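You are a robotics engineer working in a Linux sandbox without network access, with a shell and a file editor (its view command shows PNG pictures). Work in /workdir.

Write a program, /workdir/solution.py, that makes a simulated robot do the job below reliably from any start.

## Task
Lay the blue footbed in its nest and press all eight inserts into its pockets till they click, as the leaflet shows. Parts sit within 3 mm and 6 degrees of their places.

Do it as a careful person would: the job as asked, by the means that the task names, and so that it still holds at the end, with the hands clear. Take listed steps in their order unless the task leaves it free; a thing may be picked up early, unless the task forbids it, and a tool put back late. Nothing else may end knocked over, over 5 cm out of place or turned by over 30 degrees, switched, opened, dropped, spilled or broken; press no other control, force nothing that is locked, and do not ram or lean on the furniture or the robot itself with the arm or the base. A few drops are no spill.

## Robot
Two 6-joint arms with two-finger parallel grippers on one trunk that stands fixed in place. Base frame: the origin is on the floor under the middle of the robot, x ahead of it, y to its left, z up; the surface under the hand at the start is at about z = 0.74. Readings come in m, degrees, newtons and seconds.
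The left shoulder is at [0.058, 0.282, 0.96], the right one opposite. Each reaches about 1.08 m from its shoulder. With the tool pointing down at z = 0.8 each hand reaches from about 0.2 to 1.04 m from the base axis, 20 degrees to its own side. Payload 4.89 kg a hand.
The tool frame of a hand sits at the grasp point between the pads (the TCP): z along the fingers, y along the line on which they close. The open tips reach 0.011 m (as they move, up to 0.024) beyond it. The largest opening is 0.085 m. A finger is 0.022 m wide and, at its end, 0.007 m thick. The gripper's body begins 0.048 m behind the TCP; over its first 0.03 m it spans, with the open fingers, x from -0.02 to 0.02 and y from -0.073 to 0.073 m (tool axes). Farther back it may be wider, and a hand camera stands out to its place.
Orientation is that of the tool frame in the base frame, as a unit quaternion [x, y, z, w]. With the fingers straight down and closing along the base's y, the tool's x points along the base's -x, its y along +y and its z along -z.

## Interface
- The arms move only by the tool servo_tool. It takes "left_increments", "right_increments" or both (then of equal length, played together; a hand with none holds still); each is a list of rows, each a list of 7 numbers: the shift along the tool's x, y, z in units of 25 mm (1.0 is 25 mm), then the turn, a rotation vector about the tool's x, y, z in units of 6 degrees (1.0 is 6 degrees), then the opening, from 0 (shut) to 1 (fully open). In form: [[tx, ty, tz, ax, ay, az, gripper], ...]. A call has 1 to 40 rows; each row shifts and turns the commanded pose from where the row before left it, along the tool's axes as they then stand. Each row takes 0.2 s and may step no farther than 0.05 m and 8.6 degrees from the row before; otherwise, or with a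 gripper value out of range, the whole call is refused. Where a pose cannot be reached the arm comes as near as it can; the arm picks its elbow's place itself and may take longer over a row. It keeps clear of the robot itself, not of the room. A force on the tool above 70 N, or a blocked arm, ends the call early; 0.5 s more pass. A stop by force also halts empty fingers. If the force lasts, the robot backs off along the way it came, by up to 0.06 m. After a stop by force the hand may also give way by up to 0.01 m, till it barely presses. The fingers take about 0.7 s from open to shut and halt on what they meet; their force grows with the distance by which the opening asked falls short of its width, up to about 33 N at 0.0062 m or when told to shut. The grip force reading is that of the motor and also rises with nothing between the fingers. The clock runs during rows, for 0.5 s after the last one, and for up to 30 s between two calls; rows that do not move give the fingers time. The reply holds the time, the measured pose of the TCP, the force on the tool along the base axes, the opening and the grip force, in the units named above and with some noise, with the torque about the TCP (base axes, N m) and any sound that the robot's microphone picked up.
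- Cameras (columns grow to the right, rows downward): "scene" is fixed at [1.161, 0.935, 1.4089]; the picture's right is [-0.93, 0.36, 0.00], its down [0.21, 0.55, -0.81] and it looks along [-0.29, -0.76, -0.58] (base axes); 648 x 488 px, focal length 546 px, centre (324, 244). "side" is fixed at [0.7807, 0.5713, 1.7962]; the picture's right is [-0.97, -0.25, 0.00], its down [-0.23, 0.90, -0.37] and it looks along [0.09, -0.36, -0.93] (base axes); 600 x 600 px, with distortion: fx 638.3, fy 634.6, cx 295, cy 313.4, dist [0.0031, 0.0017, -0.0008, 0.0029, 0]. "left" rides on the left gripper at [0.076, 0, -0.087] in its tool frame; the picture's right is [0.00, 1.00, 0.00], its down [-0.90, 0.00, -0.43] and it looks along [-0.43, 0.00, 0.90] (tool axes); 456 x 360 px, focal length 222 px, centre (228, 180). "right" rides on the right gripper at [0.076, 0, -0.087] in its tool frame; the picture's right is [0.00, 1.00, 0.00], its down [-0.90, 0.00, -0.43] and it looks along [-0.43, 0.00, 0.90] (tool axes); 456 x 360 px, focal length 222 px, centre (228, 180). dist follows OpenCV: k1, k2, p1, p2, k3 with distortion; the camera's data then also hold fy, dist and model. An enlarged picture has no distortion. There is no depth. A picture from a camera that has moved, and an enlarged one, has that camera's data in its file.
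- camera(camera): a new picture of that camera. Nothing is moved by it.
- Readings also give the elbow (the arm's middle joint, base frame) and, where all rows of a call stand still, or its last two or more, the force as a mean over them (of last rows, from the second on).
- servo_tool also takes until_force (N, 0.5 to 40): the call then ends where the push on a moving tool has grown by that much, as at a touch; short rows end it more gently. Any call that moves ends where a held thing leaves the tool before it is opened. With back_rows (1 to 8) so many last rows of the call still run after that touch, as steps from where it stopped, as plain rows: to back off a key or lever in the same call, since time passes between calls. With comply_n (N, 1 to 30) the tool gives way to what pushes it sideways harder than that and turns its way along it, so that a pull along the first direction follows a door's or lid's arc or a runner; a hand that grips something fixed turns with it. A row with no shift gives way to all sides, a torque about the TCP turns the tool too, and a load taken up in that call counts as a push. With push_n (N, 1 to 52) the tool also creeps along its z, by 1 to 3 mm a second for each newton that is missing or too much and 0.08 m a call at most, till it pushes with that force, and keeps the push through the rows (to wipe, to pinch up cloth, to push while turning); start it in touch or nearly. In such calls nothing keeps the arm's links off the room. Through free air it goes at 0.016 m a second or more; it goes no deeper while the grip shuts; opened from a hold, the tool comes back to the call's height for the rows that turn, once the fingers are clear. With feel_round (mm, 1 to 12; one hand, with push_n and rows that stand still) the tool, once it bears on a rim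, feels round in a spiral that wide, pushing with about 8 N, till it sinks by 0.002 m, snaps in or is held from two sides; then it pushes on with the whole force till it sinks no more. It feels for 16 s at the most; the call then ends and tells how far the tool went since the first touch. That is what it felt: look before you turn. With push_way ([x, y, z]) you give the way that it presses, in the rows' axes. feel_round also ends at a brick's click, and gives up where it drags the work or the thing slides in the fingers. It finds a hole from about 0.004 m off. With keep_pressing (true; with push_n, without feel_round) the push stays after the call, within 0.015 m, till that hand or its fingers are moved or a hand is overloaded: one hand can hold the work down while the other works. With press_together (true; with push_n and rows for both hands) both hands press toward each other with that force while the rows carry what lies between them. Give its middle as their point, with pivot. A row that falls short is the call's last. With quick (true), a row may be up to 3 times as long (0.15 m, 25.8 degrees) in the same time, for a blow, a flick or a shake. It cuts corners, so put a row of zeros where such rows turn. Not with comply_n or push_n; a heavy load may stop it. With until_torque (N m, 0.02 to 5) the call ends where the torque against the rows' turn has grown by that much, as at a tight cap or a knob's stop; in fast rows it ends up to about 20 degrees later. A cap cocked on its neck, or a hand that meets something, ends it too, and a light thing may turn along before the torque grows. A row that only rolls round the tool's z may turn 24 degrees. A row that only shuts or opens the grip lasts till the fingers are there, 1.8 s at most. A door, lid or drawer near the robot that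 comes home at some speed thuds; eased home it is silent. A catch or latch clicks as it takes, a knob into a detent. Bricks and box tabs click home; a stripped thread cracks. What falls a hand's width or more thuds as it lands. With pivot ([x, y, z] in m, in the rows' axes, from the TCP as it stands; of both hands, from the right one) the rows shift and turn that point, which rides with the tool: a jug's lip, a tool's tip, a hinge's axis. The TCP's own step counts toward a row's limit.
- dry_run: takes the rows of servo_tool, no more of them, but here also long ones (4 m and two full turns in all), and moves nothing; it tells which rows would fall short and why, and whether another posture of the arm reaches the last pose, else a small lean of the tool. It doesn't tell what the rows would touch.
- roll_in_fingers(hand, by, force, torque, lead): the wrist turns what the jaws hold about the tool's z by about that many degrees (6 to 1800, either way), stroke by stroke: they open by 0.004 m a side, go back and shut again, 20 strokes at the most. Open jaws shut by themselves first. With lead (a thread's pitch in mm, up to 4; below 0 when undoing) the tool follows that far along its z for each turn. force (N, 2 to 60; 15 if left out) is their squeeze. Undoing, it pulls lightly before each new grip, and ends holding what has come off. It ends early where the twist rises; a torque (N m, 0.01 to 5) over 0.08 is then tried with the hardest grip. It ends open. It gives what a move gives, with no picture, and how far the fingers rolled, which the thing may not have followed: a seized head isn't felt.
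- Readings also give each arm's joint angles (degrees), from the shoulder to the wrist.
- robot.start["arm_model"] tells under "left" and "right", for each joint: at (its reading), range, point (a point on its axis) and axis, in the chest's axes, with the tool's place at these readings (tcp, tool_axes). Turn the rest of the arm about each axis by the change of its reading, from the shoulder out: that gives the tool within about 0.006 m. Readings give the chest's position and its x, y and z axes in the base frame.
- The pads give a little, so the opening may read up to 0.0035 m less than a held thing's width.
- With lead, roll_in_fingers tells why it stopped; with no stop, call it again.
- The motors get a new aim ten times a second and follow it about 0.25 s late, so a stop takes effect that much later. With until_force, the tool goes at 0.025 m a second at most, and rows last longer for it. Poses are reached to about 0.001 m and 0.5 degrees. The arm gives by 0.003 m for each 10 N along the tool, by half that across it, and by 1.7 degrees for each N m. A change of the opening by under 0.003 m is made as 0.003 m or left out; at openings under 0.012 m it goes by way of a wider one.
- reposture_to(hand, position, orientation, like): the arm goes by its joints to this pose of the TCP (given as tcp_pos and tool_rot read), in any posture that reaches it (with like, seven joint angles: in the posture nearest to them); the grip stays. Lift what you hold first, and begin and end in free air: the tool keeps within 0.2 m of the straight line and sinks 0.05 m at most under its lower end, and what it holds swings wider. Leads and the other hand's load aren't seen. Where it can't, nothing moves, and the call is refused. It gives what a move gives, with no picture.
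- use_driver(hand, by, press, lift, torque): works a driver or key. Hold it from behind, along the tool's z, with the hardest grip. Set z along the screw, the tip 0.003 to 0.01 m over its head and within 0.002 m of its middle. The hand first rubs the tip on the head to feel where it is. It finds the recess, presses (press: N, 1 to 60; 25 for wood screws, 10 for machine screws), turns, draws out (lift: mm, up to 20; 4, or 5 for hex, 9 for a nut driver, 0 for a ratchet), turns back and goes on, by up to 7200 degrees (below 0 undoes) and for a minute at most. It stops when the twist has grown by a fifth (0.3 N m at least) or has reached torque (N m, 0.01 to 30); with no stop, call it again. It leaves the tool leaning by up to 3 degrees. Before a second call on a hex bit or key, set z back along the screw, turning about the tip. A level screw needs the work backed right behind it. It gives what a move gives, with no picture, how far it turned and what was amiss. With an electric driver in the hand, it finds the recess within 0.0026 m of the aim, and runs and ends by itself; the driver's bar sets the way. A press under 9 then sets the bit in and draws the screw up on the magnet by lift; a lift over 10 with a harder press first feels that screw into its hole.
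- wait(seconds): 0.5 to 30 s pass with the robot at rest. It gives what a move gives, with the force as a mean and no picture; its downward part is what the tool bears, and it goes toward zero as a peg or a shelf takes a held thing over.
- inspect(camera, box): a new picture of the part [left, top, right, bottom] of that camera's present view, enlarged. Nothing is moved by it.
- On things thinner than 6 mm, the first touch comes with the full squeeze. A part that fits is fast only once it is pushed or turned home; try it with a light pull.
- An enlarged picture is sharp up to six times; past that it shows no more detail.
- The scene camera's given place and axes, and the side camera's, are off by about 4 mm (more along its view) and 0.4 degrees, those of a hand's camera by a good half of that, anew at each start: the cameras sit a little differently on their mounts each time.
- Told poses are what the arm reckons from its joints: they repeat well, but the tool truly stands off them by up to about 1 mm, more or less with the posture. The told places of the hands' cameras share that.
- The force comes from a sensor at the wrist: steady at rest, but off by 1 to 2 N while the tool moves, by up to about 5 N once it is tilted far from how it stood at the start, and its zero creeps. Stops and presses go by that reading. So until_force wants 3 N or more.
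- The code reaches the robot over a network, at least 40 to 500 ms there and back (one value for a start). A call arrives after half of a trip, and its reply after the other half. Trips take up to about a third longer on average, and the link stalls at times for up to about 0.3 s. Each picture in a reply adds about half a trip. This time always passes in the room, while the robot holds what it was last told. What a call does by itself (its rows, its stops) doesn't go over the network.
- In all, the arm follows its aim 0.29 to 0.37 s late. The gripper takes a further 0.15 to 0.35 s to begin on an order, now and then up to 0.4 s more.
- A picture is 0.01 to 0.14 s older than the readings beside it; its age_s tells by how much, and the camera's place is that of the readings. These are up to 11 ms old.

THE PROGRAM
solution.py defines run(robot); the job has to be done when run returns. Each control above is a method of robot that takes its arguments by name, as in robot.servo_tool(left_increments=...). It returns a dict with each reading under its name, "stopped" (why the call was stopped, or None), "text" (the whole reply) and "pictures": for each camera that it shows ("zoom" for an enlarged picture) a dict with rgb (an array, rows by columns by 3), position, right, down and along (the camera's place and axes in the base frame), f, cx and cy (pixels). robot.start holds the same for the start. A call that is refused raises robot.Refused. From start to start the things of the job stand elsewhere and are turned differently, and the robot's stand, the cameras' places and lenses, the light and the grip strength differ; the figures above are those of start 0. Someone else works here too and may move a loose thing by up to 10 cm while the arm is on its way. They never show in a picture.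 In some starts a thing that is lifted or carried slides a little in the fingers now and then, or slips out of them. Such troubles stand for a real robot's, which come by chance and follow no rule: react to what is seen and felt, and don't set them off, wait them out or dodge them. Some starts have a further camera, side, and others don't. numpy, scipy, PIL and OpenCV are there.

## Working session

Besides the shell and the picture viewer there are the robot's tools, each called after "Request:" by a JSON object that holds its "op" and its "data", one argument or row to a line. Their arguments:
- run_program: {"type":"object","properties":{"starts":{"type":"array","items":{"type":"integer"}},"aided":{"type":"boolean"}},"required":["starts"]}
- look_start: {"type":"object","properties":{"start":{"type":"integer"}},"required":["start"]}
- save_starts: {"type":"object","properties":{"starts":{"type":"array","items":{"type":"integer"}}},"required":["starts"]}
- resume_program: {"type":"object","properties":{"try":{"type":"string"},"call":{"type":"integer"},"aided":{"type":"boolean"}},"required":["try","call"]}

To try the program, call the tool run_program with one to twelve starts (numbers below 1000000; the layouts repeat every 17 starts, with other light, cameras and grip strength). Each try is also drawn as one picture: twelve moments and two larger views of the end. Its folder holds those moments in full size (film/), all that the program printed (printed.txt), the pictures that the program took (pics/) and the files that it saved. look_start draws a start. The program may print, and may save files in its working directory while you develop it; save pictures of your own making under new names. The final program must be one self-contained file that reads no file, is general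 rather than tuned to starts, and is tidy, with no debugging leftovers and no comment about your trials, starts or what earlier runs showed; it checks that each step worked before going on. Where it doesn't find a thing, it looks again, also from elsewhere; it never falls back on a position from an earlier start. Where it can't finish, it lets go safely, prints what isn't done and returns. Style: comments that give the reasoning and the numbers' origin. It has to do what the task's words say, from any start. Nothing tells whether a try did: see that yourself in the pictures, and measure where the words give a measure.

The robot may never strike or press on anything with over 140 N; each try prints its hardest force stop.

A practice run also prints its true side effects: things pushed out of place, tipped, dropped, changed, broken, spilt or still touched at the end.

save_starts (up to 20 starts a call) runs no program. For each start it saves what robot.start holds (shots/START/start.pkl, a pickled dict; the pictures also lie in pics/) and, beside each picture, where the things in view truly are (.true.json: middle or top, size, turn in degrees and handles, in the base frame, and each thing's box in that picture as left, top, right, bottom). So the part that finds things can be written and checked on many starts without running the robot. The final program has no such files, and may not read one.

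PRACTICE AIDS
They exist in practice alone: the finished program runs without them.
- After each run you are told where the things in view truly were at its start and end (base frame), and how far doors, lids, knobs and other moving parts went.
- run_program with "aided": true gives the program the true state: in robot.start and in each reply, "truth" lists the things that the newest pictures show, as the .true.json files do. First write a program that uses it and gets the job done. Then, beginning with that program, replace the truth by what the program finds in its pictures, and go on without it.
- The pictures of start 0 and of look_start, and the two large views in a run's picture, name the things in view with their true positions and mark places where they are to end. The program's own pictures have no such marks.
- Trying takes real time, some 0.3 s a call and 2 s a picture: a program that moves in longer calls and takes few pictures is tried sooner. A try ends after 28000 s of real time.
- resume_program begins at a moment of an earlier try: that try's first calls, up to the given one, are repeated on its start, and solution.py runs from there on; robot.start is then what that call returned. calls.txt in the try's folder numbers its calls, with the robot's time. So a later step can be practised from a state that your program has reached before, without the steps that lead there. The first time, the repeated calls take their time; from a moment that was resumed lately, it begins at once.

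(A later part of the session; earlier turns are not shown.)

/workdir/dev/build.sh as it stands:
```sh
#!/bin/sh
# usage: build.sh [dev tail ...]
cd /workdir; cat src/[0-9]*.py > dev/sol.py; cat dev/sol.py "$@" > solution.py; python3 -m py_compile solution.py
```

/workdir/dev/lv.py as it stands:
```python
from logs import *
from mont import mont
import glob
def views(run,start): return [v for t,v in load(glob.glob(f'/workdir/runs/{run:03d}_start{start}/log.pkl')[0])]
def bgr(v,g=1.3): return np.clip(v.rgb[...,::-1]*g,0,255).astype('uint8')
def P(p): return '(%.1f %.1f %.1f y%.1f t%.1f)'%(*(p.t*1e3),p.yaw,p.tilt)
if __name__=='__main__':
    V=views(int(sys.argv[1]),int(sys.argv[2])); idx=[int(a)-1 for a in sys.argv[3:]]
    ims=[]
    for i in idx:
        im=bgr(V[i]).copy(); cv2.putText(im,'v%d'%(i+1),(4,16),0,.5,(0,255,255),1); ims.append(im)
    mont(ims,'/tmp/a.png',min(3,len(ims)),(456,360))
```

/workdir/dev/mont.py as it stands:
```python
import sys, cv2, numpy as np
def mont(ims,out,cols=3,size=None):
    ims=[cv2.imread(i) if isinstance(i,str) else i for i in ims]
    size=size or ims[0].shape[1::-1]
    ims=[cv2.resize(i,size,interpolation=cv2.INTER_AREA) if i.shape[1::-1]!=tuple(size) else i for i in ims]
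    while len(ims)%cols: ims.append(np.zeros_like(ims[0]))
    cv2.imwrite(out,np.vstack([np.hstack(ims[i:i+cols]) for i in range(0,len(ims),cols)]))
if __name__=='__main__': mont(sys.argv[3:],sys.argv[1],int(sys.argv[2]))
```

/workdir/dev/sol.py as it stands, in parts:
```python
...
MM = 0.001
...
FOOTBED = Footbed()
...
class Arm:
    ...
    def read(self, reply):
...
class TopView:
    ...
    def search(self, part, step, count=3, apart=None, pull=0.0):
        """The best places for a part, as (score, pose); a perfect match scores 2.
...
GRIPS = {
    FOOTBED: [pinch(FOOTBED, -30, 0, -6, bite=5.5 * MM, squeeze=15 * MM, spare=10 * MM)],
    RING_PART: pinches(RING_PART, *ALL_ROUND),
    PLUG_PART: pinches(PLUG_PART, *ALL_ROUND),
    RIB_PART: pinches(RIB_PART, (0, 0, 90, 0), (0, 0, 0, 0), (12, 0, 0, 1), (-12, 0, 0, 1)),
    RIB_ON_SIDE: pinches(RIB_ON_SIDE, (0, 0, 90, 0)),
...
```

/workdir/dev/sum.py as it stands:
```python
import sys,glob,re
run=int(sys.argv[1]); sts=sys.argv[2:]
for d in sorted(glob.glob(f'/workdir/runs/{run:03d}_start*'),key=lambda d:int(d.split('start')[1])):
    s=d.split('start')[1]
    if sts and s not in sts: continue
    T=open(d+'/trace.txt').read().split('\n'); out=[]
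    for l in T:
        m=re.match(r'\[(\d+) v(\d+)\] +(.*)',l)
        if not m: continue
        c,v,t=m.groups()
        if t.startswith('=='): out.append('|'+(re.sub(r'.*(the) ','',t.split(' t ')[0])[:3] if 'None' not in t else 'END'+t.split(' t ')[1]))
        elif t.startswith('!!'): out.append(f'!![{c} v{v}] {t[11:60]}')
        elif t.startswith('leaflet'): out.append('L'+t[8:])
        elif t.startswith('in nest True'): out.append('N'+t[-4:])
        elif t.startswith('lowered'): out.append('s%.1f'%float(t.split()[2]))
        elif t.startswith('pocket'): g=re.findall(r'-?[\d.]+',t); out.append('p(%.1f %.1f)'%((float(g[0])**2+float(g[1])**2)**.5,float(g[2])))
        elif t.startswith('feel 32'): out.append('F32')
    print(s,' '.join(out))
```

Request:
{"op": "run_program", "data": {
  "starts": [120,121,122,123,124,125,126,130],
  "aided": true
}}

```text
start 120: the program ran to its end; ended at 923 s after 415 calls; force stops 0; side effects: none; picture: runs/021_start120/film.png
truly, at the start (base frame, m): footbed nest middle [0.778, 0.281, 0.751], turned 140.0 degrees; blue footbed middle [1.079, 0.482, 0.76], turned -68.0 degrees; heel ring middle [0.646, 0.1, 0.752], turned -156.0 degrees; arch rib middle [0.644, 0.214, 0.75], turned 124.0 degrees; arch rib middle [0.588, 0.114, 0.752], turned -138.0 degrees; green ball cushion middle [0.733, -0.039, 0.752], turned -37.0 degrees; yellow ball cushion middle [0.744, 0.109, 0.752], turned 14.0 degrees; purple toe cushion middle [0.68, 0.023, 0.752], turned -130.0 degrees; pink toe cushion middle [0.818, 0.06, 0.752], turned 45.0 degrees; heel plug middle [0.779, 0.02, 0.754], turned -173.0 degrees; yellow cloth middle [0.585, -0.131, 0.756], its own corners [[0.551, -0.103, 0.759], [0.491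, -0.2, 0.741], [0.587, -0.065, 0.751], [0.66, -0.106, 0.745]], 23% lying open; cushion board middle [0.695, 0.069, 0.744], turned -135.0 degrees
truly, at the end (base frame, m): footbed nest middle [0.778, 0.281, 0.751], turned 140.0 degrees; blue footbed middle [0.779, 0.28, 0.756], turned 140.0 degrees; heel ring middle [0.847, 0.209, 0.76], turned -145.0 degrees; arch rib middle [0.644, 0.214, 0.75], turned 124.0 degrees; arch rib middle [0.588, 0.114, 0.752], turned -138.0 degrees; green ball cushion middle [0.733, -0.039, 0.752], turned -37.0 degrees; yellow ball cushion middle [0.744, 0.109, 0.752], turned 14.0 degrees; purple toe cushion middle [0.68, 0.023, 0.752], turned -130.0 degrees; pink toe cushion middle [0.818, 0.06, 0.752], turned 45.0 degrees; heel plug middle [0.838, 0.179, 0.767], turned -154.0 degrees; cushion board middle [0.695, 0.069, 0.744], turned -135.0 degrees; yellow cloth middle [0.585, -0.131, 0.756], its own corners [[0.551, -0.103, 0.759], [0.491, -0.2, 0.741], [0.587, -0.065, 0.751], [0.66, -0.106, 0.745]], 23% lying open
To lay the footbed in its nest: it is no longer where it was seen.
To press in the heel plug: it didn't click.
To press in the heel plug: it slipped out of the fingers.
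To press in the heel plug: it didn't click.
To press in the heel plug: it slipped out of the fingers.
To press in the heel plug: it didn't click.
To press in the heel plug: the move was cut short (stopped in row 3 (left hand): the held thing left the tool; the commanded pose is now the measured one).
To press in the heel plug: it didn't click.
To press in the heel plug: a finger met something on the way down.
To press in the heel plug: it didn't click.
To press in the heel plug: a finger met something on the way down.
To press in the heel plug: it didn't click.
To press in the heel plug: it slipped out of the fingers.
Could not press in the heel plug. Inserts not pressed in: heel plug, first arch rib, second arch rib, yellow ball cushion, green ball cushion, pink toe cushion, purple toe cushion.

start 121: the program ran to its end; ended at 753 s after 258 calls; force stops 0; side effects: none; picture: runs/021_start121/film.png
truly, at the start (base frame, m): footbed nest middle [0.892, 0.221, 0.751], turned 166.0 degrees; blue footbed middle [1.107, 0.361, 0.76], turned -53.0 degrees; heel ring middle [0.864, -0.01, 0.744], turned -38.0 degrees; arch rib middle [0.664, 0.123, 0.744], turned -159.0 degrees; arch rib middle [0.612, 0.036, 0.75], turned -77.0 degrees; green ball cushion middle [0.819, -0.144, 0.75], turned -84.0 degrees; yellow ball cushion middle [0.8, -0.05, 0.752], turned -35.0 degrees; purple toe cushion middle [0.716, -0.083, 0.752], turned -130.0 degrees; pink toe cushion middle [0.731, 0.048, 0.752], turned -167.0 degrees; heel plug middle [0.893, -0.053, 0.746], turned -86.0 degrees; yellow cloth middle [0.621, -0.237, 0.756], its own corners [[0.586, -0.209, 0.759], [0.526, -0.306, 0.741], [0.622, -0.171, 0.751], [0.695, -0.212, 0.745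]], 23% lying open; cushion board middle [0.73, -0.037, 0.744], turned -135.0 degrees
truly, at the end (base frame, m): footbed nest middle [0.892, 0.221, 0.751], turned 166.0 degrees; blue footbed middle [0.892, 0.221, 0.756], turned 166.0 degrees; heel ring middle [0.984, 0.187, 0.76], turned -59.0 degrees; arch rib middle [0.664, 0.123, 0.744], turned -159.0 degrees; arch rib middle [0.612, 0.036, 0.75], turned -77.0 degrees; green ball cushion middle [0.819, -0.144, 0.75], turned -84.0 degrees; yellow ball cushion middle [0.8, -0.05, 0.752], turned -35.0 degrees; purple toe cushion middle [0.716, -0.083, 0.752], turned -130.0 degrees; pink toe cushion middle [0.731, 0.048, 0.752], turned -167.0 degrees; heel plug middle [0.91, -0.06, 0.746], turned 116.0 degrees; cushion board middle [0.73, -0.037, 0.744], turned -135.0 degrees; yellow cloth middle [0.621, -0.237, 0.756], its own corners [[0.586, -0.209, 0.759], [0.526, -0.306, 0.741], [0.622, -0.171, 0.751], [0.695, -0.212, 0.745]], 23% lying open
To press in the heel plug: there is no way to take it.
To press in the heel plug: there is no way to take it.
To press in the heel plug: there is no way to take it.
To press in the heel plug: there is no way to take it.
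To press in the heel plug: there is no way to take it.
To press in the heel plug: there is no way to take it.
To press in the heel plug: there is no way to take it.
To press in the heel plug: there is no way to take it.
To press in the heel plug: there is no way to take it.
To press in the heel plug: there is no way to take it.
To press in the heel plug: there is no way to take it.
To press in the heel plug: there is no way to take it.
To press in the heel plug: there is no way to take it.
Could not press in the heel plug. Inserts not pressed in: heel plug, first arch rib, second arch rib, yellow ball cushion, green ball cushion, pink toe cushion, purple toe cushion.

start 122: the program ran to its end; ended at 877 s after 309 calls; force stops 0; side effects: none; picture: runs/021_start122/film.png
truly, at the start (base frame, m): footbed nest middle [0.906, 0.204, 0.751], turned 117.0 degrees; blue footbed middle [1.122, 0.411, 0.76], turned -17.0 degrees; heel ring middle [0.733, 0.035, 0.752], turned -115.0 degrees; arch rib middle [0.713, 0.135, 0.75], turned -108.0 degrees; arch rib middle [0.658, 0.043, 0.752], turned -138.0 degrees; green ball cushion middle [0.802, -0.099, 0.752], turned -127.0 degrees; yellow ball cushion middle [0.849, 0.043, 0.751], turned 59.0 degrees; purple toe cushion middle [0.751, -0.048, 0.752], turned -130.0 degrees; pink toe cushion middle [0.863, -0.038, 0.752], turned -144.0 degrees; heel plug middle [0.795, 0.076, 0.754], turned 126.0 degrees; yellow cloth middle [0.656, -0.202, 0.756], its own corners [[0.622, -0.174, 0.759], [0.561, -0.271, 0.741], [0.658, -0.136, 0.751], [0.731, -0.177, 0.745]], 23% lying open; cushion board middle [0.766, -0.002, 0.744], turned -135.0 degrees
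truly, at the end (base frame, m): footbed nest middle [0.906, 0.204, 0.751], turned 117.0 degrees; blue footbed middle [0.907, 0.204, 0.756], turned 117.0 degrees; heel ring middle [0.943, 0.112, 0.76], turned -106.0 degrees; arch rib middle [0.713, 0.135, 0.75], turned -109.0 degrees; arch rib middle [0.658, 0.043, 0.752], turned -138.0 degrees; green ball cushion middle [0.802, -0.099, 0.752], turned -127.0 degrees; yellow ball cushion middle [0.849, 0.043, 0.751], turned 59.0 degrees; purple toe cushion middle [0.751, -0.048, 0.752], turned -130.0 degrees; pink toe cushion middle [0.863, -0.038, 0.752], turned -144.0 degrees; heel plug middle [0.944, 0.112, 0.761], turned 74.0 degrees; cushion board middle [0.766, -0.002, 0.744], turned -135.0 degrees
To press in the heel plug: it didn't click.
To press in the heel plug: there is no way to take it.
To press in the heel plug: it didn't click.
To press in the heel plug: there is no way to take it.
To press in the heel plug: there is no way to take it.
To press in the heel plug: it didn't click.
To press in the heel plug: there is no way to take it.
To press in the heel plug: it didn't click.
To press in the heel plug: there is no way to take it.
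To press in the heel plug: it didn't click.
To press in the heel plug: the move was cut short (stopped in row 4 (left hand): the held thing left the tool; the commanded pose is now the measured one).
To press in the heel plug: it didn't click.
To press in the heel plug: there is no way to take it.
Could not press in the heel plug. Inserts not pressed in: heel plug, first arch rib, second arch rib, yellow ball cushion, green ball cushion, pink toe cushion, purple toe cushion.

start 123: the program ran to its end; ended at 1549 s after 834 calls; force stops 0; side effects: none; picture: runs/021_start123/film.png
truly, at the start (base frame, m): footbed nest middle [0.861, 0.284, 0.751], turned -135.0 degrees; blue footbed middle [1.116, 0.471, 0.76], turned -57.0 degrees; heel ring middle [0.656, 0.099, 0.752], turned 49.0 degrees; arch rib middle [0.683, 0.266, 0.744], turned -58.0 degrees; arch rib middle [0.571, 0.128, 0.751], turned 8.0 degrees; green ball cushion middle [0.722, -0.022, 0.752], turned -128.0 degrees; yellow ball cushion middle [0.741, 0.083, 0.752], turned -141.0 degrees; purple toe cushion middle [0.68, 0.023, 0.752], turned -130.0 degrees; pink toe cushion middle [0.792, 0.033, 0.752], turned -144.0 degrees; heel plug middle [0.73, 0.166, 0.749], turned 149.0 degrees; yellow cloth middle [0.585, -0.131, 0.756], its own corners [[0.551, -0.103, 0.759], [0.491, -0.2, 0.741], [0.587, -0.065, 0.751], [0.66, -0.106, 0.745]], 23% lying open; cushion board middle [0.695, 0.069, 0.744], turned -135.0 degrees
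truly, at the end (base frame, m): footbed nest middle [0.861, 0.284, 0.751], turned -135.0 degrees; blue footbed middle [0.861, 0.285, 0.756], turned -136.0 degrees; heel ring middle [0.939, 0.346, 0.76], turned 69.0 degrees; arch rib middle [0.683, 0.266, 0.744], turned -58.0 degrees; arch rib middle [0.571, 0.128, 0.751], turned 8.0 degrees; green ball cushion middle [0.722, -0.022, 0.752], turned -128.0 degrees; yellow ball cushion middle [0.741, 0.083, 0.752], turned -141.0 degrees; purple toe cushion middle [0.68, 0.023, 0.752], turned -130.0 degrees; pink toe cushion middle [0.792, 0.033, 0.752], turned -144.0 degrees; heel plug middle [0.778, 0.235, 0.764], turned -113.0 degrees; cushion board middle [0.695, 0.069, 0.744], turned -135.0 degrees; yellow cloth middle [0.585, -0.131, 0.756], its own corners [[0.551, -0.103, 0.759], [0.491, -0.2, 0.741], [0.587, -0.065, 0.751], [0.66, -0.106, 0.745]], 23% lying open
To press in the heel plug: it can't be found.
To press in the heel plug: it can't be found.
To press in the heel plug: it can't be found.
To press in the heel plug: it can't be found.
To press in the heel plug: it can't be found.
To press in the heel plug: it can't be found.
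To press in the heel plug: it can't be found.
To press in the heel plug: it can't be found.
To press in the heel plug: it can't be found.
To press in the heel plug: it can't be found.
To press in the heel plug: it can't be found.
To press in the heel plug: it can't be found.
To press in the heel plug: it didn't click.
Could not press in the heel plug. Inserts not pressed in: heel plug, first arch rib, second arch rib, yellow ball cushion, green ball cushion, pink toe cushion, purple toe cushion.

start 124: the program ran to its end; ended at 2847 s after 1458 calls; force stops 0; side effects: none; picture: runs/021_start124/film.png
truly, at the start (base frame, m): footbed nest middle [0.865, 0.193, 0.751], turned -32.0 degrees; blue footbed middle [1.088, 0.335, 0.76], turned -69.0 degrees; heel ring middle [0.665, -0.033, 0.752], turned -135.0 degrees; arch rib middle [0.681, 0.099, 0.751], turned 134.0 degrees; arch rib middle [0.623, 0.008, 0.752], turned -138.0 degrees; green ball cushion middle [0.793, -0.169, 0.75], turned 175.0 degrees; yellow ball cushion middle [0.769, -0.04, 0.752], turned -120.0 degrees; purple toe cushion middle [0.716, -0.083, 0.752], turned -130.0 degrees; pink toe cushion middle [0.822, -0.087, 0.752], turned 88.0 degrees; heel plug middle [0.725, 0.028, 0.754], turned -135.0 degrees; yellow cloth middle [0.621, -0.237, 0.756], its own corners [[0.586, -0.209, 0.759], [0.526, -0.306, 0.741], [0.622, -0.171, 0.751], [0.695, -0.212, 0.745]], 23% lying open; cushion board middle [0.73, -0.037, 0.744], turned -135.0 degrees
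truly, at the end (base frame, m): footbed nest middle [0.865, 0.193, 0.751], turned -32.0 degrees; blue footbed middle [0.865, 0.192, 0.756], turned -32.0 degrees; heel ring middle [0.788, 0.254, 0.76], turned -102.0 degrees; arch rib middle [0.842, 0.222, 0.76], turned 148.0 degrees; arch rib middle [0.784, 0.174, 0.758], turned -45.0 degrees; green ball cushion middle [0.793, -0.169, 0.75], turned 175.0 degrees; yellow ball cushion middle [0.769, -0.04, 0.752], turned -120.0 degrees; purple toe cushion middle [0.716, -0.083, 0.752], turned -130.0 degrees; pink toe cushion middle [0.822, -0.087, 0.752], turned 88.0 degrees; heel plug middle [0.788, 0.254, 0.761], turned -122.0 degrees; cushion board middle [0.731, -0.037, 0.744], turned -135.0 degrees; yellow cloth middle [0.621, -0.237, 0.756], its own corners [[0.586, -0.209, 0.759], [0.526, -0.306, 0.741], [0.622, -0.171, 0.751], [0.695, -0.212, 0.745]], 23% lying open
To press in the heel ring: it can't be found.
To press in the heel ring: it can't be found.
To press in the heel ring: it can't be found.
To press in the heel ring: it can't be found.
To press in the heel ring: it can't be found.
To press in the heel ring: it can't be found.
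To press in the second arch rib: it can't be found.
To press in the second arch rib: it can't be found.
To press in the second arch rib: it can't be found.
To press in the second arch rib: it can't be found.
To press in the second arch rib: it can't be found.
To press in the second arch rib: it can't be found.
To press in the second arch rib: it can't be found.
To press in the second arch rib: it can't be found.
To press in the second arch rib: it can't be found.
To press in the second arch rib: it can't be found.
To press in the second arch rib: it can't be found.
To press in the second arch rib: it can't be found.
To press in the second arch rib: it can't be found.
Could not press in the second arch rib. Inserts not pressed in: second arch rib, yellow ball cushion, green ball cushion, pink toe cushion, purple toe cushion.

start 125: the program ran to its end; ended at 2565 s after 1169 calls; force stops 0; side effects: none; picture: runs/021_start125/film.png
truly, at the start (base frame, m): footbed nest middle [0.879, 0.219, 0.751], turned -79.0 degrees; blue footbed middle [1.091, 0.361, 0.76], turned -52.0 degrees; heel ring middle [0.665, -0.033, 0.752], turned -135.0 degrees; arch rib middle [0.616, 0.121, 0.744], turned 16.0 degrees; arch rib middle [0.623, 0.008, 0.752], turned -138.0 degrees; green ball cushion middle [0.785, -0.164, 0.752], turned 138.0 degrees; yellow ball cushion middle [0.862, -0.06, 0.752], turned -57.0 degrees; purple toe cushion middle [0.716, -0.083, 0.752], turned -130.0 degrees; pink toe cushion middle [0.802, -0.086, 0.752], turned 47.0 degrees; heel plug middle [0.765, 0.072, 0.746], turned 28.0 degrees; yellow cloth middle [0.621, -0.237, 0.756], its own corners [[0.586, -0.209, 0.759], [0.526, -0.306, 0.741], [0.622, -0.171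, 0.751], [0.695, -0.212, 0.745]], 23% lying open; cushion board middle [0.73, -0.037, 0.744], turned -135.0 degrees
truly, at the end (base frame, m): footbed nest middle [0.879, 0.219, 0.751], turned -79.0 degrees; blue footbed middle [0.878, 0.219, 0.756], turned -80.0 degrees; heel ring middle [0.872, 0.317, 0.76], turned -105.0 degrees; arch rib middle [0.822, 0.232, 0.758], turned 89.0 degrees; arch rib middle [0.884, 0.256, 0.76], turned -80.0 degrees; green ball cushion middle [0.785, -0.164, 0.752], turned 138.0 degrees; yellow ball cushion middle [0.862, -0.06, 0.752], turned -57.0 degrees; purple toe cushion middle [0.716, -0.084, 0.752], turned -130.0 degrees; pink toe cushion middle [0.802, -0.086, 0.752], turned 47.0 degrees; heel plug middle [0.872, 0.317, 0.761], turned 63.0 degrees; cushion board middle [0.73, -0.038, 0.744], turned -135.0 degrees; yellow cloth middle [0.621, -0.237, 0.756], its own corners [[0.586, -0.209, 0.759], [0.526, -0.306, 0.741], [0.622, -0.171, 0.751], [0.695, -0.212, 0.745]], 23% lying open
To press in the heel plug: it didn't click.
To press in the heel plug: the fingers closed on nothing.
To press in the heel plug: it didn't click.
To press in the heel plug: the fingers closed on nothing.
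To press in the heel plug: it didn't click.
To press in the heel plug: the move was cut short (stopped in row 3 (left hand): the held thing left the tool; the commanded pose is now the measured one).
To press in the heel plug: it didn't click.
To press in the first arch rib: there is no way to take it.
To press in the second arch rib: it can't be found.
To press in the second arch rib: there is no way to take it.
To press in the second arch rib: there is no way to take it.
To press in the second arch rib: it can't be found.
To press in the second arch rib: there is no way to take it.
To press in the second arch rib: the fingers closed on nothing.
To press in the second arch rib: it can't be found.
To press in the second arch rib: there is no way to take it.
To press in the second arch rib: it can't be found.
To press in the second arch rib: it can't be found.
To press in the second arch rib: there is no way to take it.
To press in the second arch rib: there is no way to take it.
To press in the second arch rib: it can't be found.
To press in the second arch rib: there is no way to take it.
Could not press in the second arch rib. Inserts not pressed in: second arch rib, yellow ball cushion, green ball cushion, pink toe cushion, purple toe cushion.

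start 126: the program ran to its end; ended at 1007 s after 410 calls; force stops 0; side effects: none; picture: runs/021_start126/film.png
truly, at the start (base frame, m): footbed nest middle [0.842, 0.279, 0.751], turned -35.0 degrees; blue footbed middle [1.068, 0.487, 0.76], turned -16.0 degrees; heel ring middle [0.629, 0.074, 0.752], turned -135.0 degrees; arch rib middle [0.698, 0.236, 0.744], turned -29.0 degrees; arch rib middle [0.588, 0.114, 0.752], turned -138.0 degrees; green ball cushion middle [0.731, -0.028, 0.752], turned -127.0 degrees; yellow ball cushion middle [0.741, 0.083, 0.752], turned -141.0 degrees; purple toe cushion middle [0.68, 0.023, 0.752], turned -130.0 degrees; pink toe cushion middle [0.694, 0.156, 0.752], turned -169.0 degrees; heel plug middle [0.783, 0.132, 0.746], turned 61.0 degrees; yellow cloth middle [0.585, -0.131, 0.756], its own corners [[0.551, -0.103, 0.759], [0.491, -0.2, 0.741], [0.587, -0.065, 0.751], [0.66, -0.106, 0.745]], 23% lying open; cushion board middle [0.695, 0.069, 0.744], turned -135.0 degrees
truly, at the end (base frame, m): footbed nest middle [0.842, 0.279, 0.751], turned -35.0 degrees; blue footbed middle [0.842, 0.279, 0.756], turned -35.0 degrees; heel ring middle [0.768, 0.344, 0.76], turned -117.0 degrees; arch rib middle [0.698, 0.236, 0.744], turned -29.0 degrees; arch rib middle [0.588, 0.114, 0.752], turned -138.0 degrees; green ball cushion middle [0.731, -0.028, 0.752], turned -127.0 degrees; yellow ball cushion middle [0.741, 0.083, 0.752], turned -141.0 degrees; purple toe cushion middle [0.68, 0.023, 0.752], turned -130.0 degrees; pink toe cushion middle [0.694, 0.155, 0.752], turned -169.0 degrees; heel plug middle [0.771, 0.239, 0.749], turned -37.0 degrees; cushion board middle [0.695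, 0.069, 0.744], turned -135.0 degrees; yellow cloth middle [0.585, -0.131, 0.756], its own corners [[0.551, -0.103, 0.759], [0.491, -0.2, 0.741], [0.587, -0.065, 0.751], [0.66, -0.106, 0.745]], 23% lying open
To press in the heel plug: it didn't click.
To press in the heel plug: the move was cut short (stopped in row 4 (left hand): the held thing left the tool; the commanded pose is now the measured one).
To press in the heel plug: it didn't click.
To press in the heel plug: the fingers closed on nothing.
To press in the heel plug: it didn't click.
To press in the heel plug: there is no way to take it.
To press in the heel plug: it didn't click.
To press in the heel plug: the fingers closed on nothing.
To press in the heel plug: it didn't click.
To press in the heel plug: there is no way to take it.
To press in the heel plug: it didn't click.
To press in the heel plug: the move was cut short (stopped in row 3 (left hand): the held thing left the tool; the commanded pose is now the measured one).
Could not press in the heel plug. Inserts not pressed in: heel plug, first arch rib, second arch rib, yellow ball cushion, green ball cushion, pink toe cushion, purple toe cushion.

start 130: the program ran to its end; ended at 928 s after 390 calls; force stops 0; side effects: none; picture: runs/021_start130/film.png
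truly, at the start (base frame, m): footbed nest middle [0.877, 0.236, 0.751], turned 139.0 degrees; blue footbed middle [1.108, 0.376, 0.76], turned -59.0 degrees; heel ring middle [0.665, -0.033, 0.752], turned -135.0 degrees; arch rib middle [0.758, 0.159, 0.744], turned -113.0 degrees; arch rib middle [0.623, 0.008, 0.752], turned -138.0 degrees; green ball cushion middle [0.791, -0.124, 0.752], turned 108.0 degrees; yellow ball cushion middle [0.757, -0.011, 0.752], turned 52.0 degrees; purple toe cushion middle [0.716, -0.083, 0.752], turned -130.0 degrees; pink toe cushion middle [0.855, -0.039, 0.752], turned -160.0 degrees; heel plug middle [0.708, 0.019, 0.754], turned -35.0 degrees; yellow cloth middle [0.621, -0.237, 0.756], its own corners [[0.586, -0.209, 0.759], [0.526, -0.306, 0.741], [0.622, -0.171, 0.751], [0.695, -0.212, 0.745]], 23% lying open; cushion board middle [0.73, -0.037, 0.744], turned -135.0 degrees
truly, at the end (base frame, m): footbed nest middle [0.877, 0.236, 0.751], turned 139.0 degrees; blue footbed middle [0.879, 0.236, 0.756], turned 139.0 degrees; heel ring middle [0.945, 0.163, 0.76], turned 145.0 degrees; arch rib middle [0.758, 0.159, 0.744], turned -113.0 degrees; arch rib middle [0.623, 0.008, 0.752], turned -138.0 degrees; green ball cushion middle [0.791, -0.124, 0.752], turned 108.0 degrees; yellow ball cushion middle [0.757, -0.011, 0.752], turned 52.0 degrees; purple toe cushion middle [0.716, -0.083, 0.752], turned -130.0 degrees; pink toe cushion middle [0.855, -0.039, 0.752], turned -160.0 degrees; heel plug middle [0.847, 0.149, 0.749], turned -148.0 degrees; cushion board middle [0.73, -0.037, 0.744], turned -135.0 degrees; yellow cloth middle [0.621, -0.237, 0.756], its own corners [[0.586, -0.209, 0.759], [0.526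, -0.306, 0.741], [0.622, -0.171, 0.751], [0.695, -0.212, 0.745]], 23% lying open
To press in the heel plug: it didn't click.
To press in the heel plug: the move was cut short (stopped in row 3 (left hand): the held thing left the tool; the commanded pose is now the measured one).
To press in the heel plug: it didn't click.
To press in the heel plug: there is no way to take it.
To press in the heel plug: it didn't click.
To press in the heel plug: there is no way to take it.
To press in the heel plug: it didn't click.
To press in the heel plug: it slipped out of the fingers.
To press in the heel plug: it didn't click.
To press in the heel plug: there is no way to take it.
To press in the heel plug: it didn't click.
Could not press in the heel plug. Inserts not pressed in: heel plug, first arch rib, second arch rib, yellow ball cushion, green ball cushion, pink toe cushion, purple toe cushion.
```

```bash
cd /workdir; grep -h DROPPED runs/021_start*/trace.txt | sed 's/\[[0-9]* v[0-9]*\] DROPPED //' | sort | cut -c1-80; echo NATURAL; for d in runs/01[2-4]_* runs/019* runs/020*; do python3 - $d <<'E'
import sys,re
d=sys.argv[1]
try: T=open(d+'/trace.txt').read().split('\n')
except: sys.exit()
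step=None
for i,l in enumerate(T):
    if '==' in l: step=l.split('== ')[1].split(' t ')[0]
    if 'SETBACK' in l and ('held thing' in l or 'slipped' in l):
        took=[x for x in T[:i] if ' plan ' in x and 'cost' in x][-1]
        w=re.search(r'w ([\d.]+)',took).group(1)
        col={'lay':'blue'}.get(step[:3]) or {'ring':'orange','plug':'red','rib':'white'}.get(step.split()[-1]) or step.split()[3]
        nx=[x for x in T[i:] if 'exact '+col in x][:2]
        print(d[5:],step[-16:],'w',w,re.search(r'row \d+|$',l).group(0),[x.split(col)[1] for x in nx][:2 if col=='white' else 1])
E
done
```

```text
arch rib [0.767, 0.16, 0.746] tilt 90
arch rib [0.784, 0.174, 0.758] tilt 90
arch rib [0.788, 0.165, 0.744] tilt 0
arch rib [0.813, 0.2, 0.765] tilt 0
arch rib [0.822, 0.232, 0.758] tilt 90
blue footbed [0.823, 0.509, 0.749] tilt 2
blue footbed [0.834, 0.529, 0.744] tilt 0
blue footbed [0.874, 0.393, 0.752] tilt 3
blue footbed [0.903, 0.37, 0.763] tilt 8
heel plug [0.759, 0.144, 0.746] tilt 0
heel plug [0.771, 0.19, 0.758] tilt 0
heel plug [0.771, 0.239, 0.749] tilt 90
heel plug [0.778, 0.235, 0.764] tilt 90
heel plug [0.781, 0.201, 0.746] tilt 180
heel plug [0.783, 0.03, 0.754] tilt 0
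heel plug [0.789, 0.254, 0.761] tilt 0
heel plug [0.816, 0.096, 0.746] tilt 180
heel plug [0.838, 0.182, 0.767] tilt 0
heel plug [0.841, 0.246, 0.767] tilt 0
heel plug [0.845, 0.115, 0.746] tilt 180
heel plug [0.847, 0.149, 0.749] tilt 90
heel plug [0.872, 0.317, 0.761] tilt 0
heel plug [0.889, 0.125, 0.746] tilt 0
heel plug [0.91, -0.06, 0.746] tilt 180
heel ring [0.678, 0.117, 0.752] tilt 0
heel ring [0.685, 0.125, 0.752] tilt 0
heel ring [0.71, 0.043, 0.752] tilt 0
heel ring [0.712, 0.239, 0.753] tilt 26
heel ring [0.751, 0.041, 0.752] tilt 0
heel ring [0.755, 0.031, 0.758] tilt 16
heel ring [0.767, 0.202, 0.763] tilt 20
heel ring [0.96, 0.147, 0.764] tilt 27
NATURAL
012_start16 pink toe cushion w 44.8 row 7 [' (854.4 -6.9 748.9 y-122.3 t0.5) 0.88']
012_start8 tbed in its nest w 18.4 row 3 [' (916.9 340.3 748.6 y-62.7 t0.2) 0.86']
013_start7 tbed in its nest w 44.5 row 1 [' (841.4 278.3 760.5 y-34.8 t2.1) 0.78']
013_start7 tbed in its nest w 44.5 row 4 [' (841.9 278.7 763.1 y-34.4 t1.8) 0.84']
013_start7 tbed in its nest w 44.5 row 4 [' (841.2 278.0 762.6 y-34.2 t1.5) 0.86']
013_start7 tbed in its nest w 44.5 row 4 []
014_start10 tbed in its nest w 18.4 row 5 [' (1053.0 410.0 766.4 y-57.0 t0.3) 0.77']
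014_start10 tbed in its nest w 16.5 row 5 [' (1012.0 392.0 769.5 y-77.8 t8.7) 0.75']
014_start10 tbed in its nest w 18.0 row 8 [' (888.6 430.5 756.1 y-82.2 t4.7) 0.75']
014_start10 tbed in its nest w 15.2 row 3 [' (784.9 440.3 749.9 y-101.6 t0.9) 0.75']
014_start10 rple toe cushion w 44.5 row 4 [' (694.8 -33.8 757.4 y-130.1 t1.4) 0.83']
014_start11  second arch rib w 55.8 row 6 [' (654.8 31.8 756.5 y52.3 t3.2) 0.73', ' (653.5 32.7 757.4 y52.1 t7.8) 0.55']
014_start13  second arch rib w 55.8 row 9 [' (848.5 234.8 762.3 y126.8 t2.3) 0.65', ' (830.7 222.9 760.9 y127.4 t26.6) 0.69']
019_start16 tbed in its nest w 15.4 row 5 [' (1108.3 380.9 764.7 y-16.9 t0.1) 0.84']
019_start16 pink toe cushion w 44.8 row 3 [' (829.9 -40.8 789.1 y0.0 t0.0) 0.00']
020_start103 tbed in its nest w 55.8 row 17 [' (778.6 280.8 759.8 y139.9 t0.7) 0.77']
020_start105 tbed in its nest w 15.4 row 9 [' (827.6 349.0 766.7 y69.9 t15.8) 0.84']
020_start109 tbed in its nest w 18.4 row 4 [' (843.0 279.0 760.4 y-35.3 t0.5) 0.88']
020_start109 e first arch rib w 55.8 row 5 [' (606.5 147.1 788.8 y0.0 t0.0) 0.00', ' (606.5 147.1 788.8 y0.0 t0.0) 0.00']
020_start109 een ball cushion w 53.8 row 4 [' (738.5 14.0 788.8 y0.0 t0.0) 0.00']
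020_start109 rple toe cushion w 44.5 row 4 [' (695.4 49.9 787.9 y0.0 t0.0) 0.00']
020_start110  second arch rib w 55.8 row 5 [' (796.9 235.9 789.0 y0.0 t0.0) 0.00', ' (796.9 235.9 789.0 y0.0 t0.0) 0.00']
020_start110 een ball cushion w 53.8 row 13 [' (866.0 124.7 772.4 y-77.8 t4.2) 0.73']
020_start111 een ball cushion w 53.8 row 9 [' (821.1 25.3 788.9 y0.0 t0.0) 0.00']
```

```bash
cd /workdir; for s in 121 123 124 125; do echo "--- $s"; grep -A9 "DROPPED.*\(tilt 90\|tilt 180\|tilt 2[0-9]\)" runs/021_start$s/trace.txt | grep -v "SETBACK the move\|levelled\|in nest\|exact blue\|== lay\|^--" | cut -c1-110 | head -22; done
```

```text
--- 121
[70 v23] DROPPED heel ring [0.96, 0.147, 0.764] tilt 27
[72 v23]   astray d(0.30 -1.19 -0.61 | 0.2 -0.1 -0.2)
[75 v25] == press in the heel ring t 195.4
[82 v29]  exact orange (958.5 145.9 768.3 y-3.1 t27.1) 0.82
[82 v29]  not level
[112 v36] DROPPED heel plug [0.91, -0.06, 0.746] tilt 180
[117 v38] == press in the heel plug t 283.7
[124 v42]  exact red (904.9 -18.0 791.9 y0.0 t0.0) 0.00
[129 v45]  exact red (916.1 -67.7 751.7 y13.4 t52.3) 0.81
[129 v45]  not level
--- 123
[142 v48] DROPPED heel plug [0.778, 0.235, 0.764] tilt 90
[147 v50] == press in the heel plug t 321.0
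[154 v54]  exact red (774.6 246.9 795.1 y0.0 t0.0) 0.00
[154 v54]  exact red (774.6 246.9 795.1 y0.0 t0.0) 0.00
[161 v58]  exact red (781.3 234.5 765.8 y2.0 t27.4) 0.45
--- 124
[70 v23] DROPPED heel ring [0.767, 0.202, 0.763] tilt 20
[75 v25] == press in the heel ring t 184.1
[95 v35] !! SETBACK it can't be found
[345 v138] DROPPED arch rib [0.767, 0.16, 0.746] tilt 90
[347 v138]   astray d(-0.30 -1.31 0.22 | 0.4 -0.2 -0.2)
[350 v140] == press in the first arch rib t 693.8
[357 v144]  exact white (695.7 125.6 789.1 y0.0 t0.0) 0.00
[357 v144]  exact white (695.7 125.6 789.1 y0.0 t0.0) 0.00
[429 v170] DROPPED arch rib [0.784, 0.174, 0.758] tilt 90
[434 v172] == press in the second arch rib t 876.0
[441 v176]  exact white (810.2 257.6 792.0 y0.0 t0.0) 0.00
[441 v176]  exact white (810.2 257.6 792.0 y0.0 t0.0) 0.00
[441 v176]  exact white (810.2 257.6 792.0 y0.0 t0.0) 0.00
--- 125
[342 v119] DROPPED arch rib [0.822, 0.232, 0.758] tilt 90
[347 v121] == press in the first arch rib t 838.5
[354 v125]  exact white (922.1 206.2 782.2 y116.1 t23.8) 0.37
[354 v125]  exact white (919.4 192.8 797.0 y141.0 t57.9) 0.42
[354 v125]  exact white (921.4 206.5 783.4 y115.8 t21.5) 0.38
```

```bash
cd /workdir/dev; python3 lv.py 21 121 43 44 45; cp /tmp/a.png /tmp/a1.png; python3 lv.py 21 123 55 57 58; cp /tmp/a.png /tmp/a2.png;  python3 lv.py 21 124 26 171 172; cp /tmp/a.png /tmp/a3.png; grep -m6 "exact white (82[0-9]\.[0-9] 23" ../runs/021_start125/trace.txt; python3 -c "
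import cv2,numpy as np
cv2.imwrite('/tmp/a.png',np.vstack([cv2.imread(f'/tmp/a{i}.png') for i in (1,2,3)]))"
```

```text
[668 v290]  exact white (829.7 230.0 762.6 y89.3 t33.2) 0.54
[1072 v509]  exact white (821.4 231.4 767.0 y88.8 t32.2) 0.54
```

View /tmp/a.png

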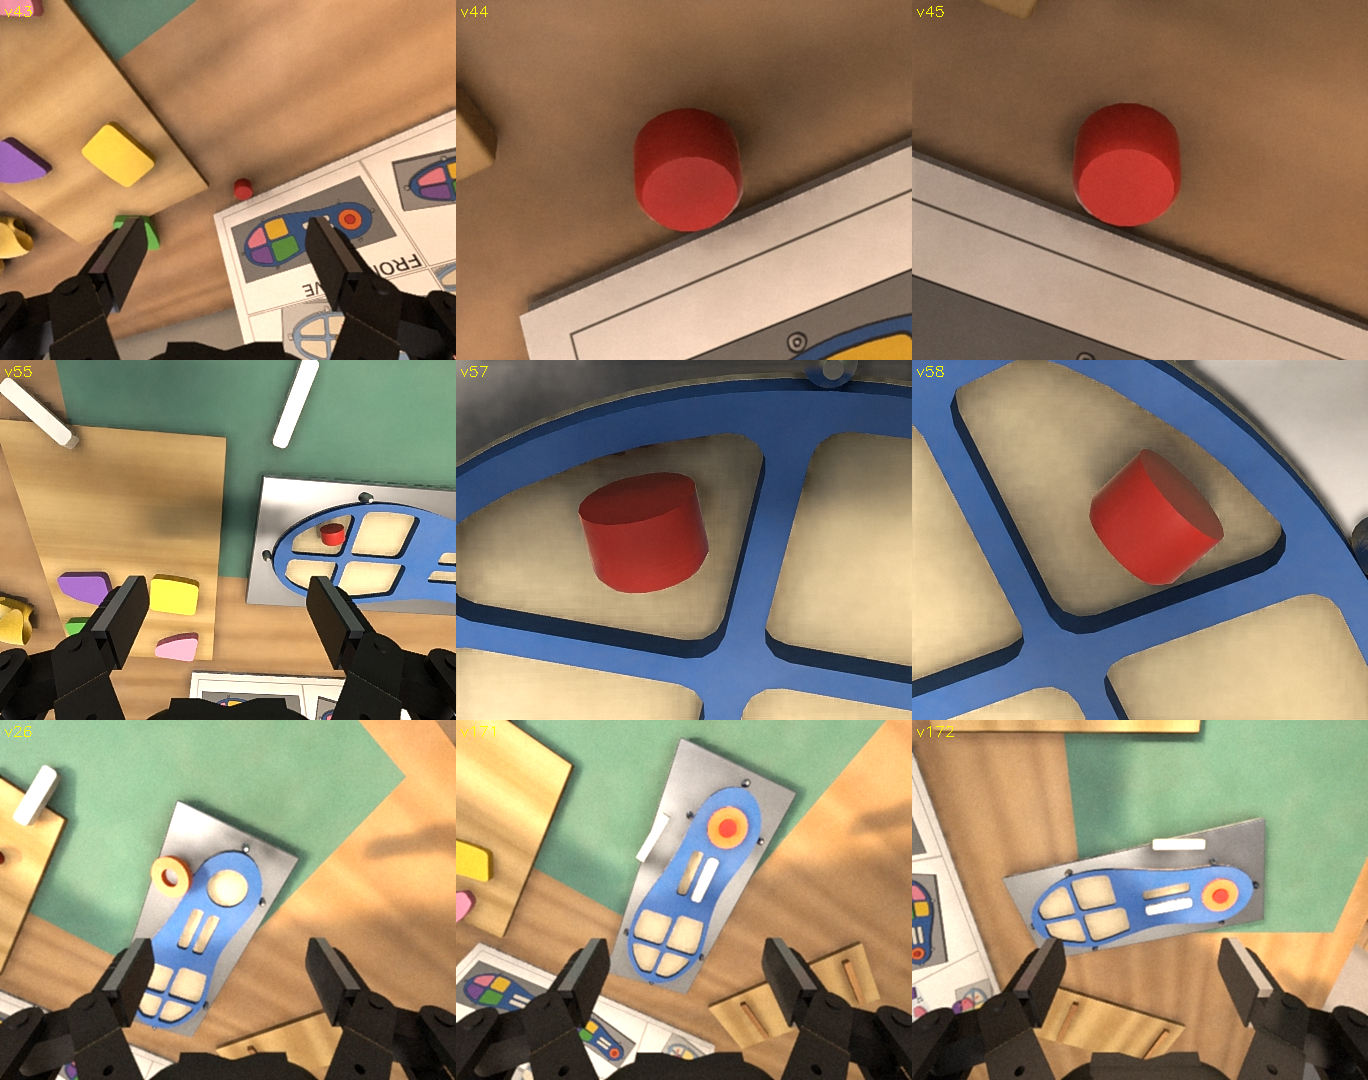

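```bash
cd /workdir; cat > dev/deep.py <<'E'

import copy
for _p,_g in GRIPS.items():
    if _p is not FOOTBED:
        deep=[copy.copy(g) for g in _g]
        for g in deep: g.bite=_p.thick-2.3*MM; g.flaw-=6
        _g+=deep
E
dev/build.sh dev/trace.py dev/deep.py
```

```text
(no output)
```

Request:
{"op": "run_program", "data": {
  "starts": [109,110,111],
  "aided": true
}}

```text
start 109: the program ran to its end; ended at 683 s after 290 calls; force stops 0; side effects: none; picture: runs/022_start109/film.png
truly, at the start (base frame, m): footbed nest middle [0.842, 0.279, 0.751], turned -35.0 degrees; blue footbed middle [1.068, 0.487, 0.76], turned -16.0 degrees; heel ring middle [0.629, 0.074, 0.752], turned -135.0 degrees; arch rib middle [0.698, 0.236, 0.744], turned -29.0 degrees; arch rib middle [0.588, 0.114, 0.752], turned -138.0 degrees; green ball cushion middle [0.731, -0.028, 0.752], turned -127.0 degrees; yellow ball cushion middle [0.741, 0.083, 0.752], turned -141.0 degrees; purple toe cushion middle [0.68, 0.023, 0.752], turned -130.0 degrees; pink toe cushion middle [0.694, 0.156, 0.752], turned -169.0 degrees; heel plug middle [0.783, 0.132, 0.746], turned 61.0 degrees; yellow cloth middle [0.585, -0.131, 0.756], its own corners [[0.551, -0.103, 0.759], [0.491, -0.2, 0.741], [0.587, -0.065, 0.751], [0.66, -0.106, 0.745]], 23% lying open; cushion board middle [0.695, 0.069, 0.744], turned -135.0 degrees
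truly, at the end (base frame, m): footbed nest middle [0.842, 0.279, 0.751], turned -35.0 degrees; blue footbed middle [0.841, 0.279, 0.756], turned -35.0 degrees; heel ring middle [0.767, 0.344, 0.76], turned -110.0 degrees; arch rib middle [0.808, 0.294, 0.76], turned -35.0 degrees; arch rib middle [0.819, 0.31, 0.76], turned -35.0 degrees; green ball cushion middle [0.892, 0.272, 0.76], turned -35.0 degrees; yellow ball cushion middle [0.868, 0.231, 0.76], turned -35.0 degrees; purple toe cushion middle [0.938, 0.24, 0.76], turned -36.0 degrees; pink toe cushion middle [0.913, 0.204, 0.76], turned -35.0 degrees; heel plug middle [0.767, 0.344, 0.761], turned 70.0 degrees; cushion board middle [0.695, 0.069, 0.744], turned -135.0 degrees; yellow cloth middle [0.585, -0.131, 0.756], its own corners [[0.551, -0.103, 0.759], [0.491, -0.2, 0.741], [0.587, -0.065, 0.751], [0.66, -0.106, 0.745]], 23% lying open
To lay the footbed in its nest: the move was cut short (stopped in row 6 (left hand): the held thing left the tool; the commanded pose is now the measured one).
To press in the first arch rib: the move was cut short (stopped in row 6 (left hand): the held thing left the tool; the commanded pose is now the measured one).
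To press in the first arch rib: it is no longer where it was seen.
To press in the yellow ball cushion: it is no longer where it was seen.
The footbed lies in its nest with all eight inserts clicked home.

start 110: the program ran to its end; ended at 592 s after 277 calls; force stops 0; side effects: none; picture: runs/022_start110/film.png
truly, at the start (base frame, m): footbed nest middle [0.843, 0.211, 0.751], turned -65.0 degrees; blue footbed middle [1.119, 0.366, 0.76], turned -63.0 degrees; heel ring middle [0.669, -0.03, 0.752], turned -136.0 degrees; arch rib middle [0.628, 0.16, 0.744], turned 120.0 degrees; arch rib middle [0.766, 0.082, 0.746], turned 112.0 degrees; green ball cushion middle [0.769, -0.134, 0.752], turned -128.0 degrees; yellow ball cushion middle [0.781, -0.022, 0.752], turned -142.0 degrees; purple toe cushion middle [0.719, -0.082, 0.752], turned -131.0 degrees; pink toe cushion middle [0.864, -0.05, 0.752], turned 80.0 degrees; heel plug middle [0.661, 0.023, 0.754], turned 128.0 degrees; yellow cloth middle [0.621, -0.237, 0.756], its own corners [[0.586, -0.209, 0.759], [0.526, -0.306, 0.741], [0.622, -0.171, 0.751], [0.695, -0.212, 0.745]], 23% lying open; cushion board middle [0.735, -0.036, 0.744], turned -136.0 degrees
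truly, at the end (base frame, m): footbed nest middle [0.9, 0.205, 0.751], turned -65.0 degrees; blue footbed middle [0.899, 0.206, 0.756], turned -66.0 degrees; heel ring middle [0.869, 0.3, 0.76], turned -110.0 degrees; arch rib middle [0.895, 0.244, 0.76], turned 115.0 degrees; arch rib middle [0.878, 0.236, 0.76], turned 114.0 degrees; green ball cushion middle [0.939, 0.175, 0.76], turned -65.0 degrees; yellow ball cushion middle [0.898, 0.151, 0.76], turned -66.0 degrees; purple toe cushion middle [0.963, 0.123, 0.76], turned -65.0 degrees; pink toe cushion middle [0.923, 0.105, 0.76], turned -66.0 degrees; heel plug middle [0.869, 0.3, 0.761], turned 149.0 degrees; cushion board middle [0.735, -0.036, 0.744], turned -136.0 degrees; yellow cloth middle [0.621, -0.237, 0.756], its own corners [[0.586, -0.209, 0.759], [0.526, -0.306, 0.741], [0.622, -0.171, 0.751], [0.695, -0.212, 0.745]], 23% lying open
To find the nest: the views of the nest don't agree.
The footbed lies in its nest with all eight inserts clicked home.

start 111: the program ran to its end; ended at 593 s after 290 calls; force stops 0; side effects: none; picture: runs/022_start111/film.png
truly, at the start (base frame, m): footbed nest middle [0.858, 0.178, 0.751], turned -76.0 degrees; blue footbed middle [1.073, 0.357, 0.76], turned -23.0 degrees; heel ring middle [0.677, -0.029, 0.752], turned 131.0 degrees; arch rib middle [0.665, 0.079, 0.752], turned 120.0 degrees; arch rib middle [0.624, 0.014, 0.752], turned -141.0 degrees; green ball cushion middle [0.76, -0.135, 0.752], turned -130.0 degrees; yellow ball cushion middle [0.775, -0.024, 0.752], turned -144.0 degrees; purple toe cushion middle [0.711, -0.082, 0.752], turned -133.0 degrees; pink toe cushion middle [0.82, -0.065, 0.752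], turned 53.0 degrees; heel plug middle [0.712, 0.019, 0.754], turned -141.0 degrees; yellow cloth middle [0.621, -0.237, 0.756], its own corners [[0.586, -0.209, 0.759], [0.526, -0.306, 0.741], [0.622, -0.171, 0.751], [0.695, -0.212, 0.745]], 23% lying open; cushion board middle [0.729, -0.037, 0.744], turned -138.0 degrees
truly, at the end (base frame, m): footbed nest middle [0.858, 0.178, 0.751], turned -76.0 degrees; blue footbed middle [0.859, 0.178, 0.756], turned -76.0 degrees; heel ring middle [0.846, 0.276, 0.76], turned 159.0 degrees; arch rib middle [0.844, 0.212, 0.76], turned 103.0 degrees; arch rib middle [0.862, 0.216, 0.76], turned -77.0 degrees; green ball cushion middle [0.892, 0.14, 0.76], turned -76.0 degrees; yellow ball cushion middle [0.847, 0.125, 0.76], turned -76.0 degrees; purple toe cushion middle [0.906, 0.085, 0.76], turned -76.0 degrees; pink toe cushion middle [0.863, 0.075, 0.76], turned -76.0 degrees; heel plug middle [0.846, 0.276, 0.761], turned -117.0 degrees; cushion board middle [0.729, -0.037, 0.744], turned -138.0 degrees; yellow cloth middle [0.621, -0.237, 0.756], its own corners [[0.586, -0.209, 0.759], [0.526, -0.306, 0.741], [0.622, -0.171, 0.751], [0.695, -0.212, 0.745]], 23% lying open
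To press in the yellow ball cushion: the move was cut short (stopped in row 3 (left hand): the held thing left the tool; the commanded pose is now the measured one).
To press in the green ball cushion: the move was cut short (stopped in row 8 (left hand): the held thing left the tool; the commanded pose is now the measured one).
The footbed lies in its nest with all eight inserts clicked home.
```

```bash
cd /workdir; python3 dev/sum.py 22 | sed 's/the move was cut short (stopped in//g'; for s in 109 110 111; do grep "plan\|in hand\|SETBACK" runs/022_start$s/trace.txt | sed 's/.*bite \([0-9.]*\).*/b\1/; s/.*in hand d(\([^|]*\)|.*/h(\1)/; s/.*SETBACK.*/!!/' | tr '\n' ' '; echo; done
```

```text
109 |nes L0.76 L0.85 |foo s0.8 |foo !![48 v16]  row 6 (left ha |foo N0.91 |hee s-0.0 p(0.4 1.3) |hee s0.6 p(0.1 1.1) |fir !![113 v36]  row 6 (left ha |foo N0.86 |fir !![125 v42] it is no longer where it was seen |foo N0.88 |fir s0.4 p(0.2 1.2) |sec s1.0 p(0.3 1.2) |yel !![187 v63] it is no longer where it was seen |foo N0.88 |yel s0.1 p(0.3 1.7) |gre s1.0 p(0.2 1.3) |pin s0.6 p(0.2 1.2) |pur s0.2 p(0.7 1.7) |foo N0.90 |END677.3
110 |nes L0.88 !![20 v9] the views of the nest don't agree |nes L0.88 L0.80 |foo s0.7 |foo s1.3 |foo N0.87 |hee s0.4 p(0.4 1.6) |hee s0.7 p(0.5 1.3) |fir s0.1 p(0.2 1.7) |sec s-0.5 |sec s0.3 p(0.2 1.5) |yel s-0.0 p(1.1 3.1) |gre s0.7 p(0.4 1.9) |pin s0.7 p(0.7 1.9) |pur s0.6 p(1.8 3.1) |foo N0.89 |END586.7
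111 |nes L0.69 L0.85 |foo s1.0 |foo s0.6 |foo N0.92 |hee s0.4 p(0.3 0.9) |hee s0.7 p(0.1 1.0) |fir s0.8 s0.1 p(0.2 1.0) |sec s0.5 p(0.6 3.4) |yel !![163 v49]  row 3 (left ha |foo N0.96 |yel s0.3 p(0.3 1.3) |gre !![204 v62]  row 8 (left ha |foo N0.93 |gre s0.2 p(0.3 1.3) |pin s-0.1 p(0.4 1.0) |pur s0.6 p(0.6 1.3) |foo N0.94 |END588.2
b4.7 h(0.59 -0.31 0.12 ) !! b6.7 h(-0.46 -0.25 -0.01 ) b9.7 h(-1.40 -0.15 -0.02 ) b6.7 !! [123 v41]  plan 180 None b4.5 !! b6.7 h(-0.84 -0.24 2.92 ) b6.7 h(-0.16 -0.07 -0.01 ) b6.7 !! b6.7 h(-0.26 0.01 0.01 ) b6.7 h(-0.91 -0.22 1.79 ) b4.5 h(-0.28 -0.04 0.02 ) b6.7 h(0.08 -0.16 0.39 ) 
!! b4.7 h(-0.52 -0.01 2.38 ) h(-0.07 0.00 -0.05 ) b6.7 h(0.15 -0.07 -0.02 ) b9.7 h(-0.58 0.01 -0.03 ) b6.7 h(0.10 -0.05 -0.00 ) b9.6 b6.7 h(-0.27 -0.01 0.01 ) b6.7 h(-0.48 0.02 -0.03 ) b6.7 h(-0.78 -0.01 1.66 ) b6.7 h(-2.57 -0.06 0.19 ) b4.5 h(-0.48 0.04 2.70 ) 
b4.7 h(-0.17 0.25 0.11 ) h(-0.02 0.08 0.09 ) b6.7 h(-0.18 0.26 0.01 ) b9.7 h(-0.84 0.18 -0.02 ) b6.7 h(0.41 0.04 0.00 ) h(-0.10 0.03 -0.01 ) b4.5 h(-1.42 0.08 3.32 ) b6.7 !! b6.7 h(-0.33 0.14 0.02 ) b6.7 !! b4.5 h(-0.53 -0.57 -0.01 ) b4.5 h(-0.77 0.35 2.01 ) b6.7 h(-0.26 0.22 0.89 ) 
```

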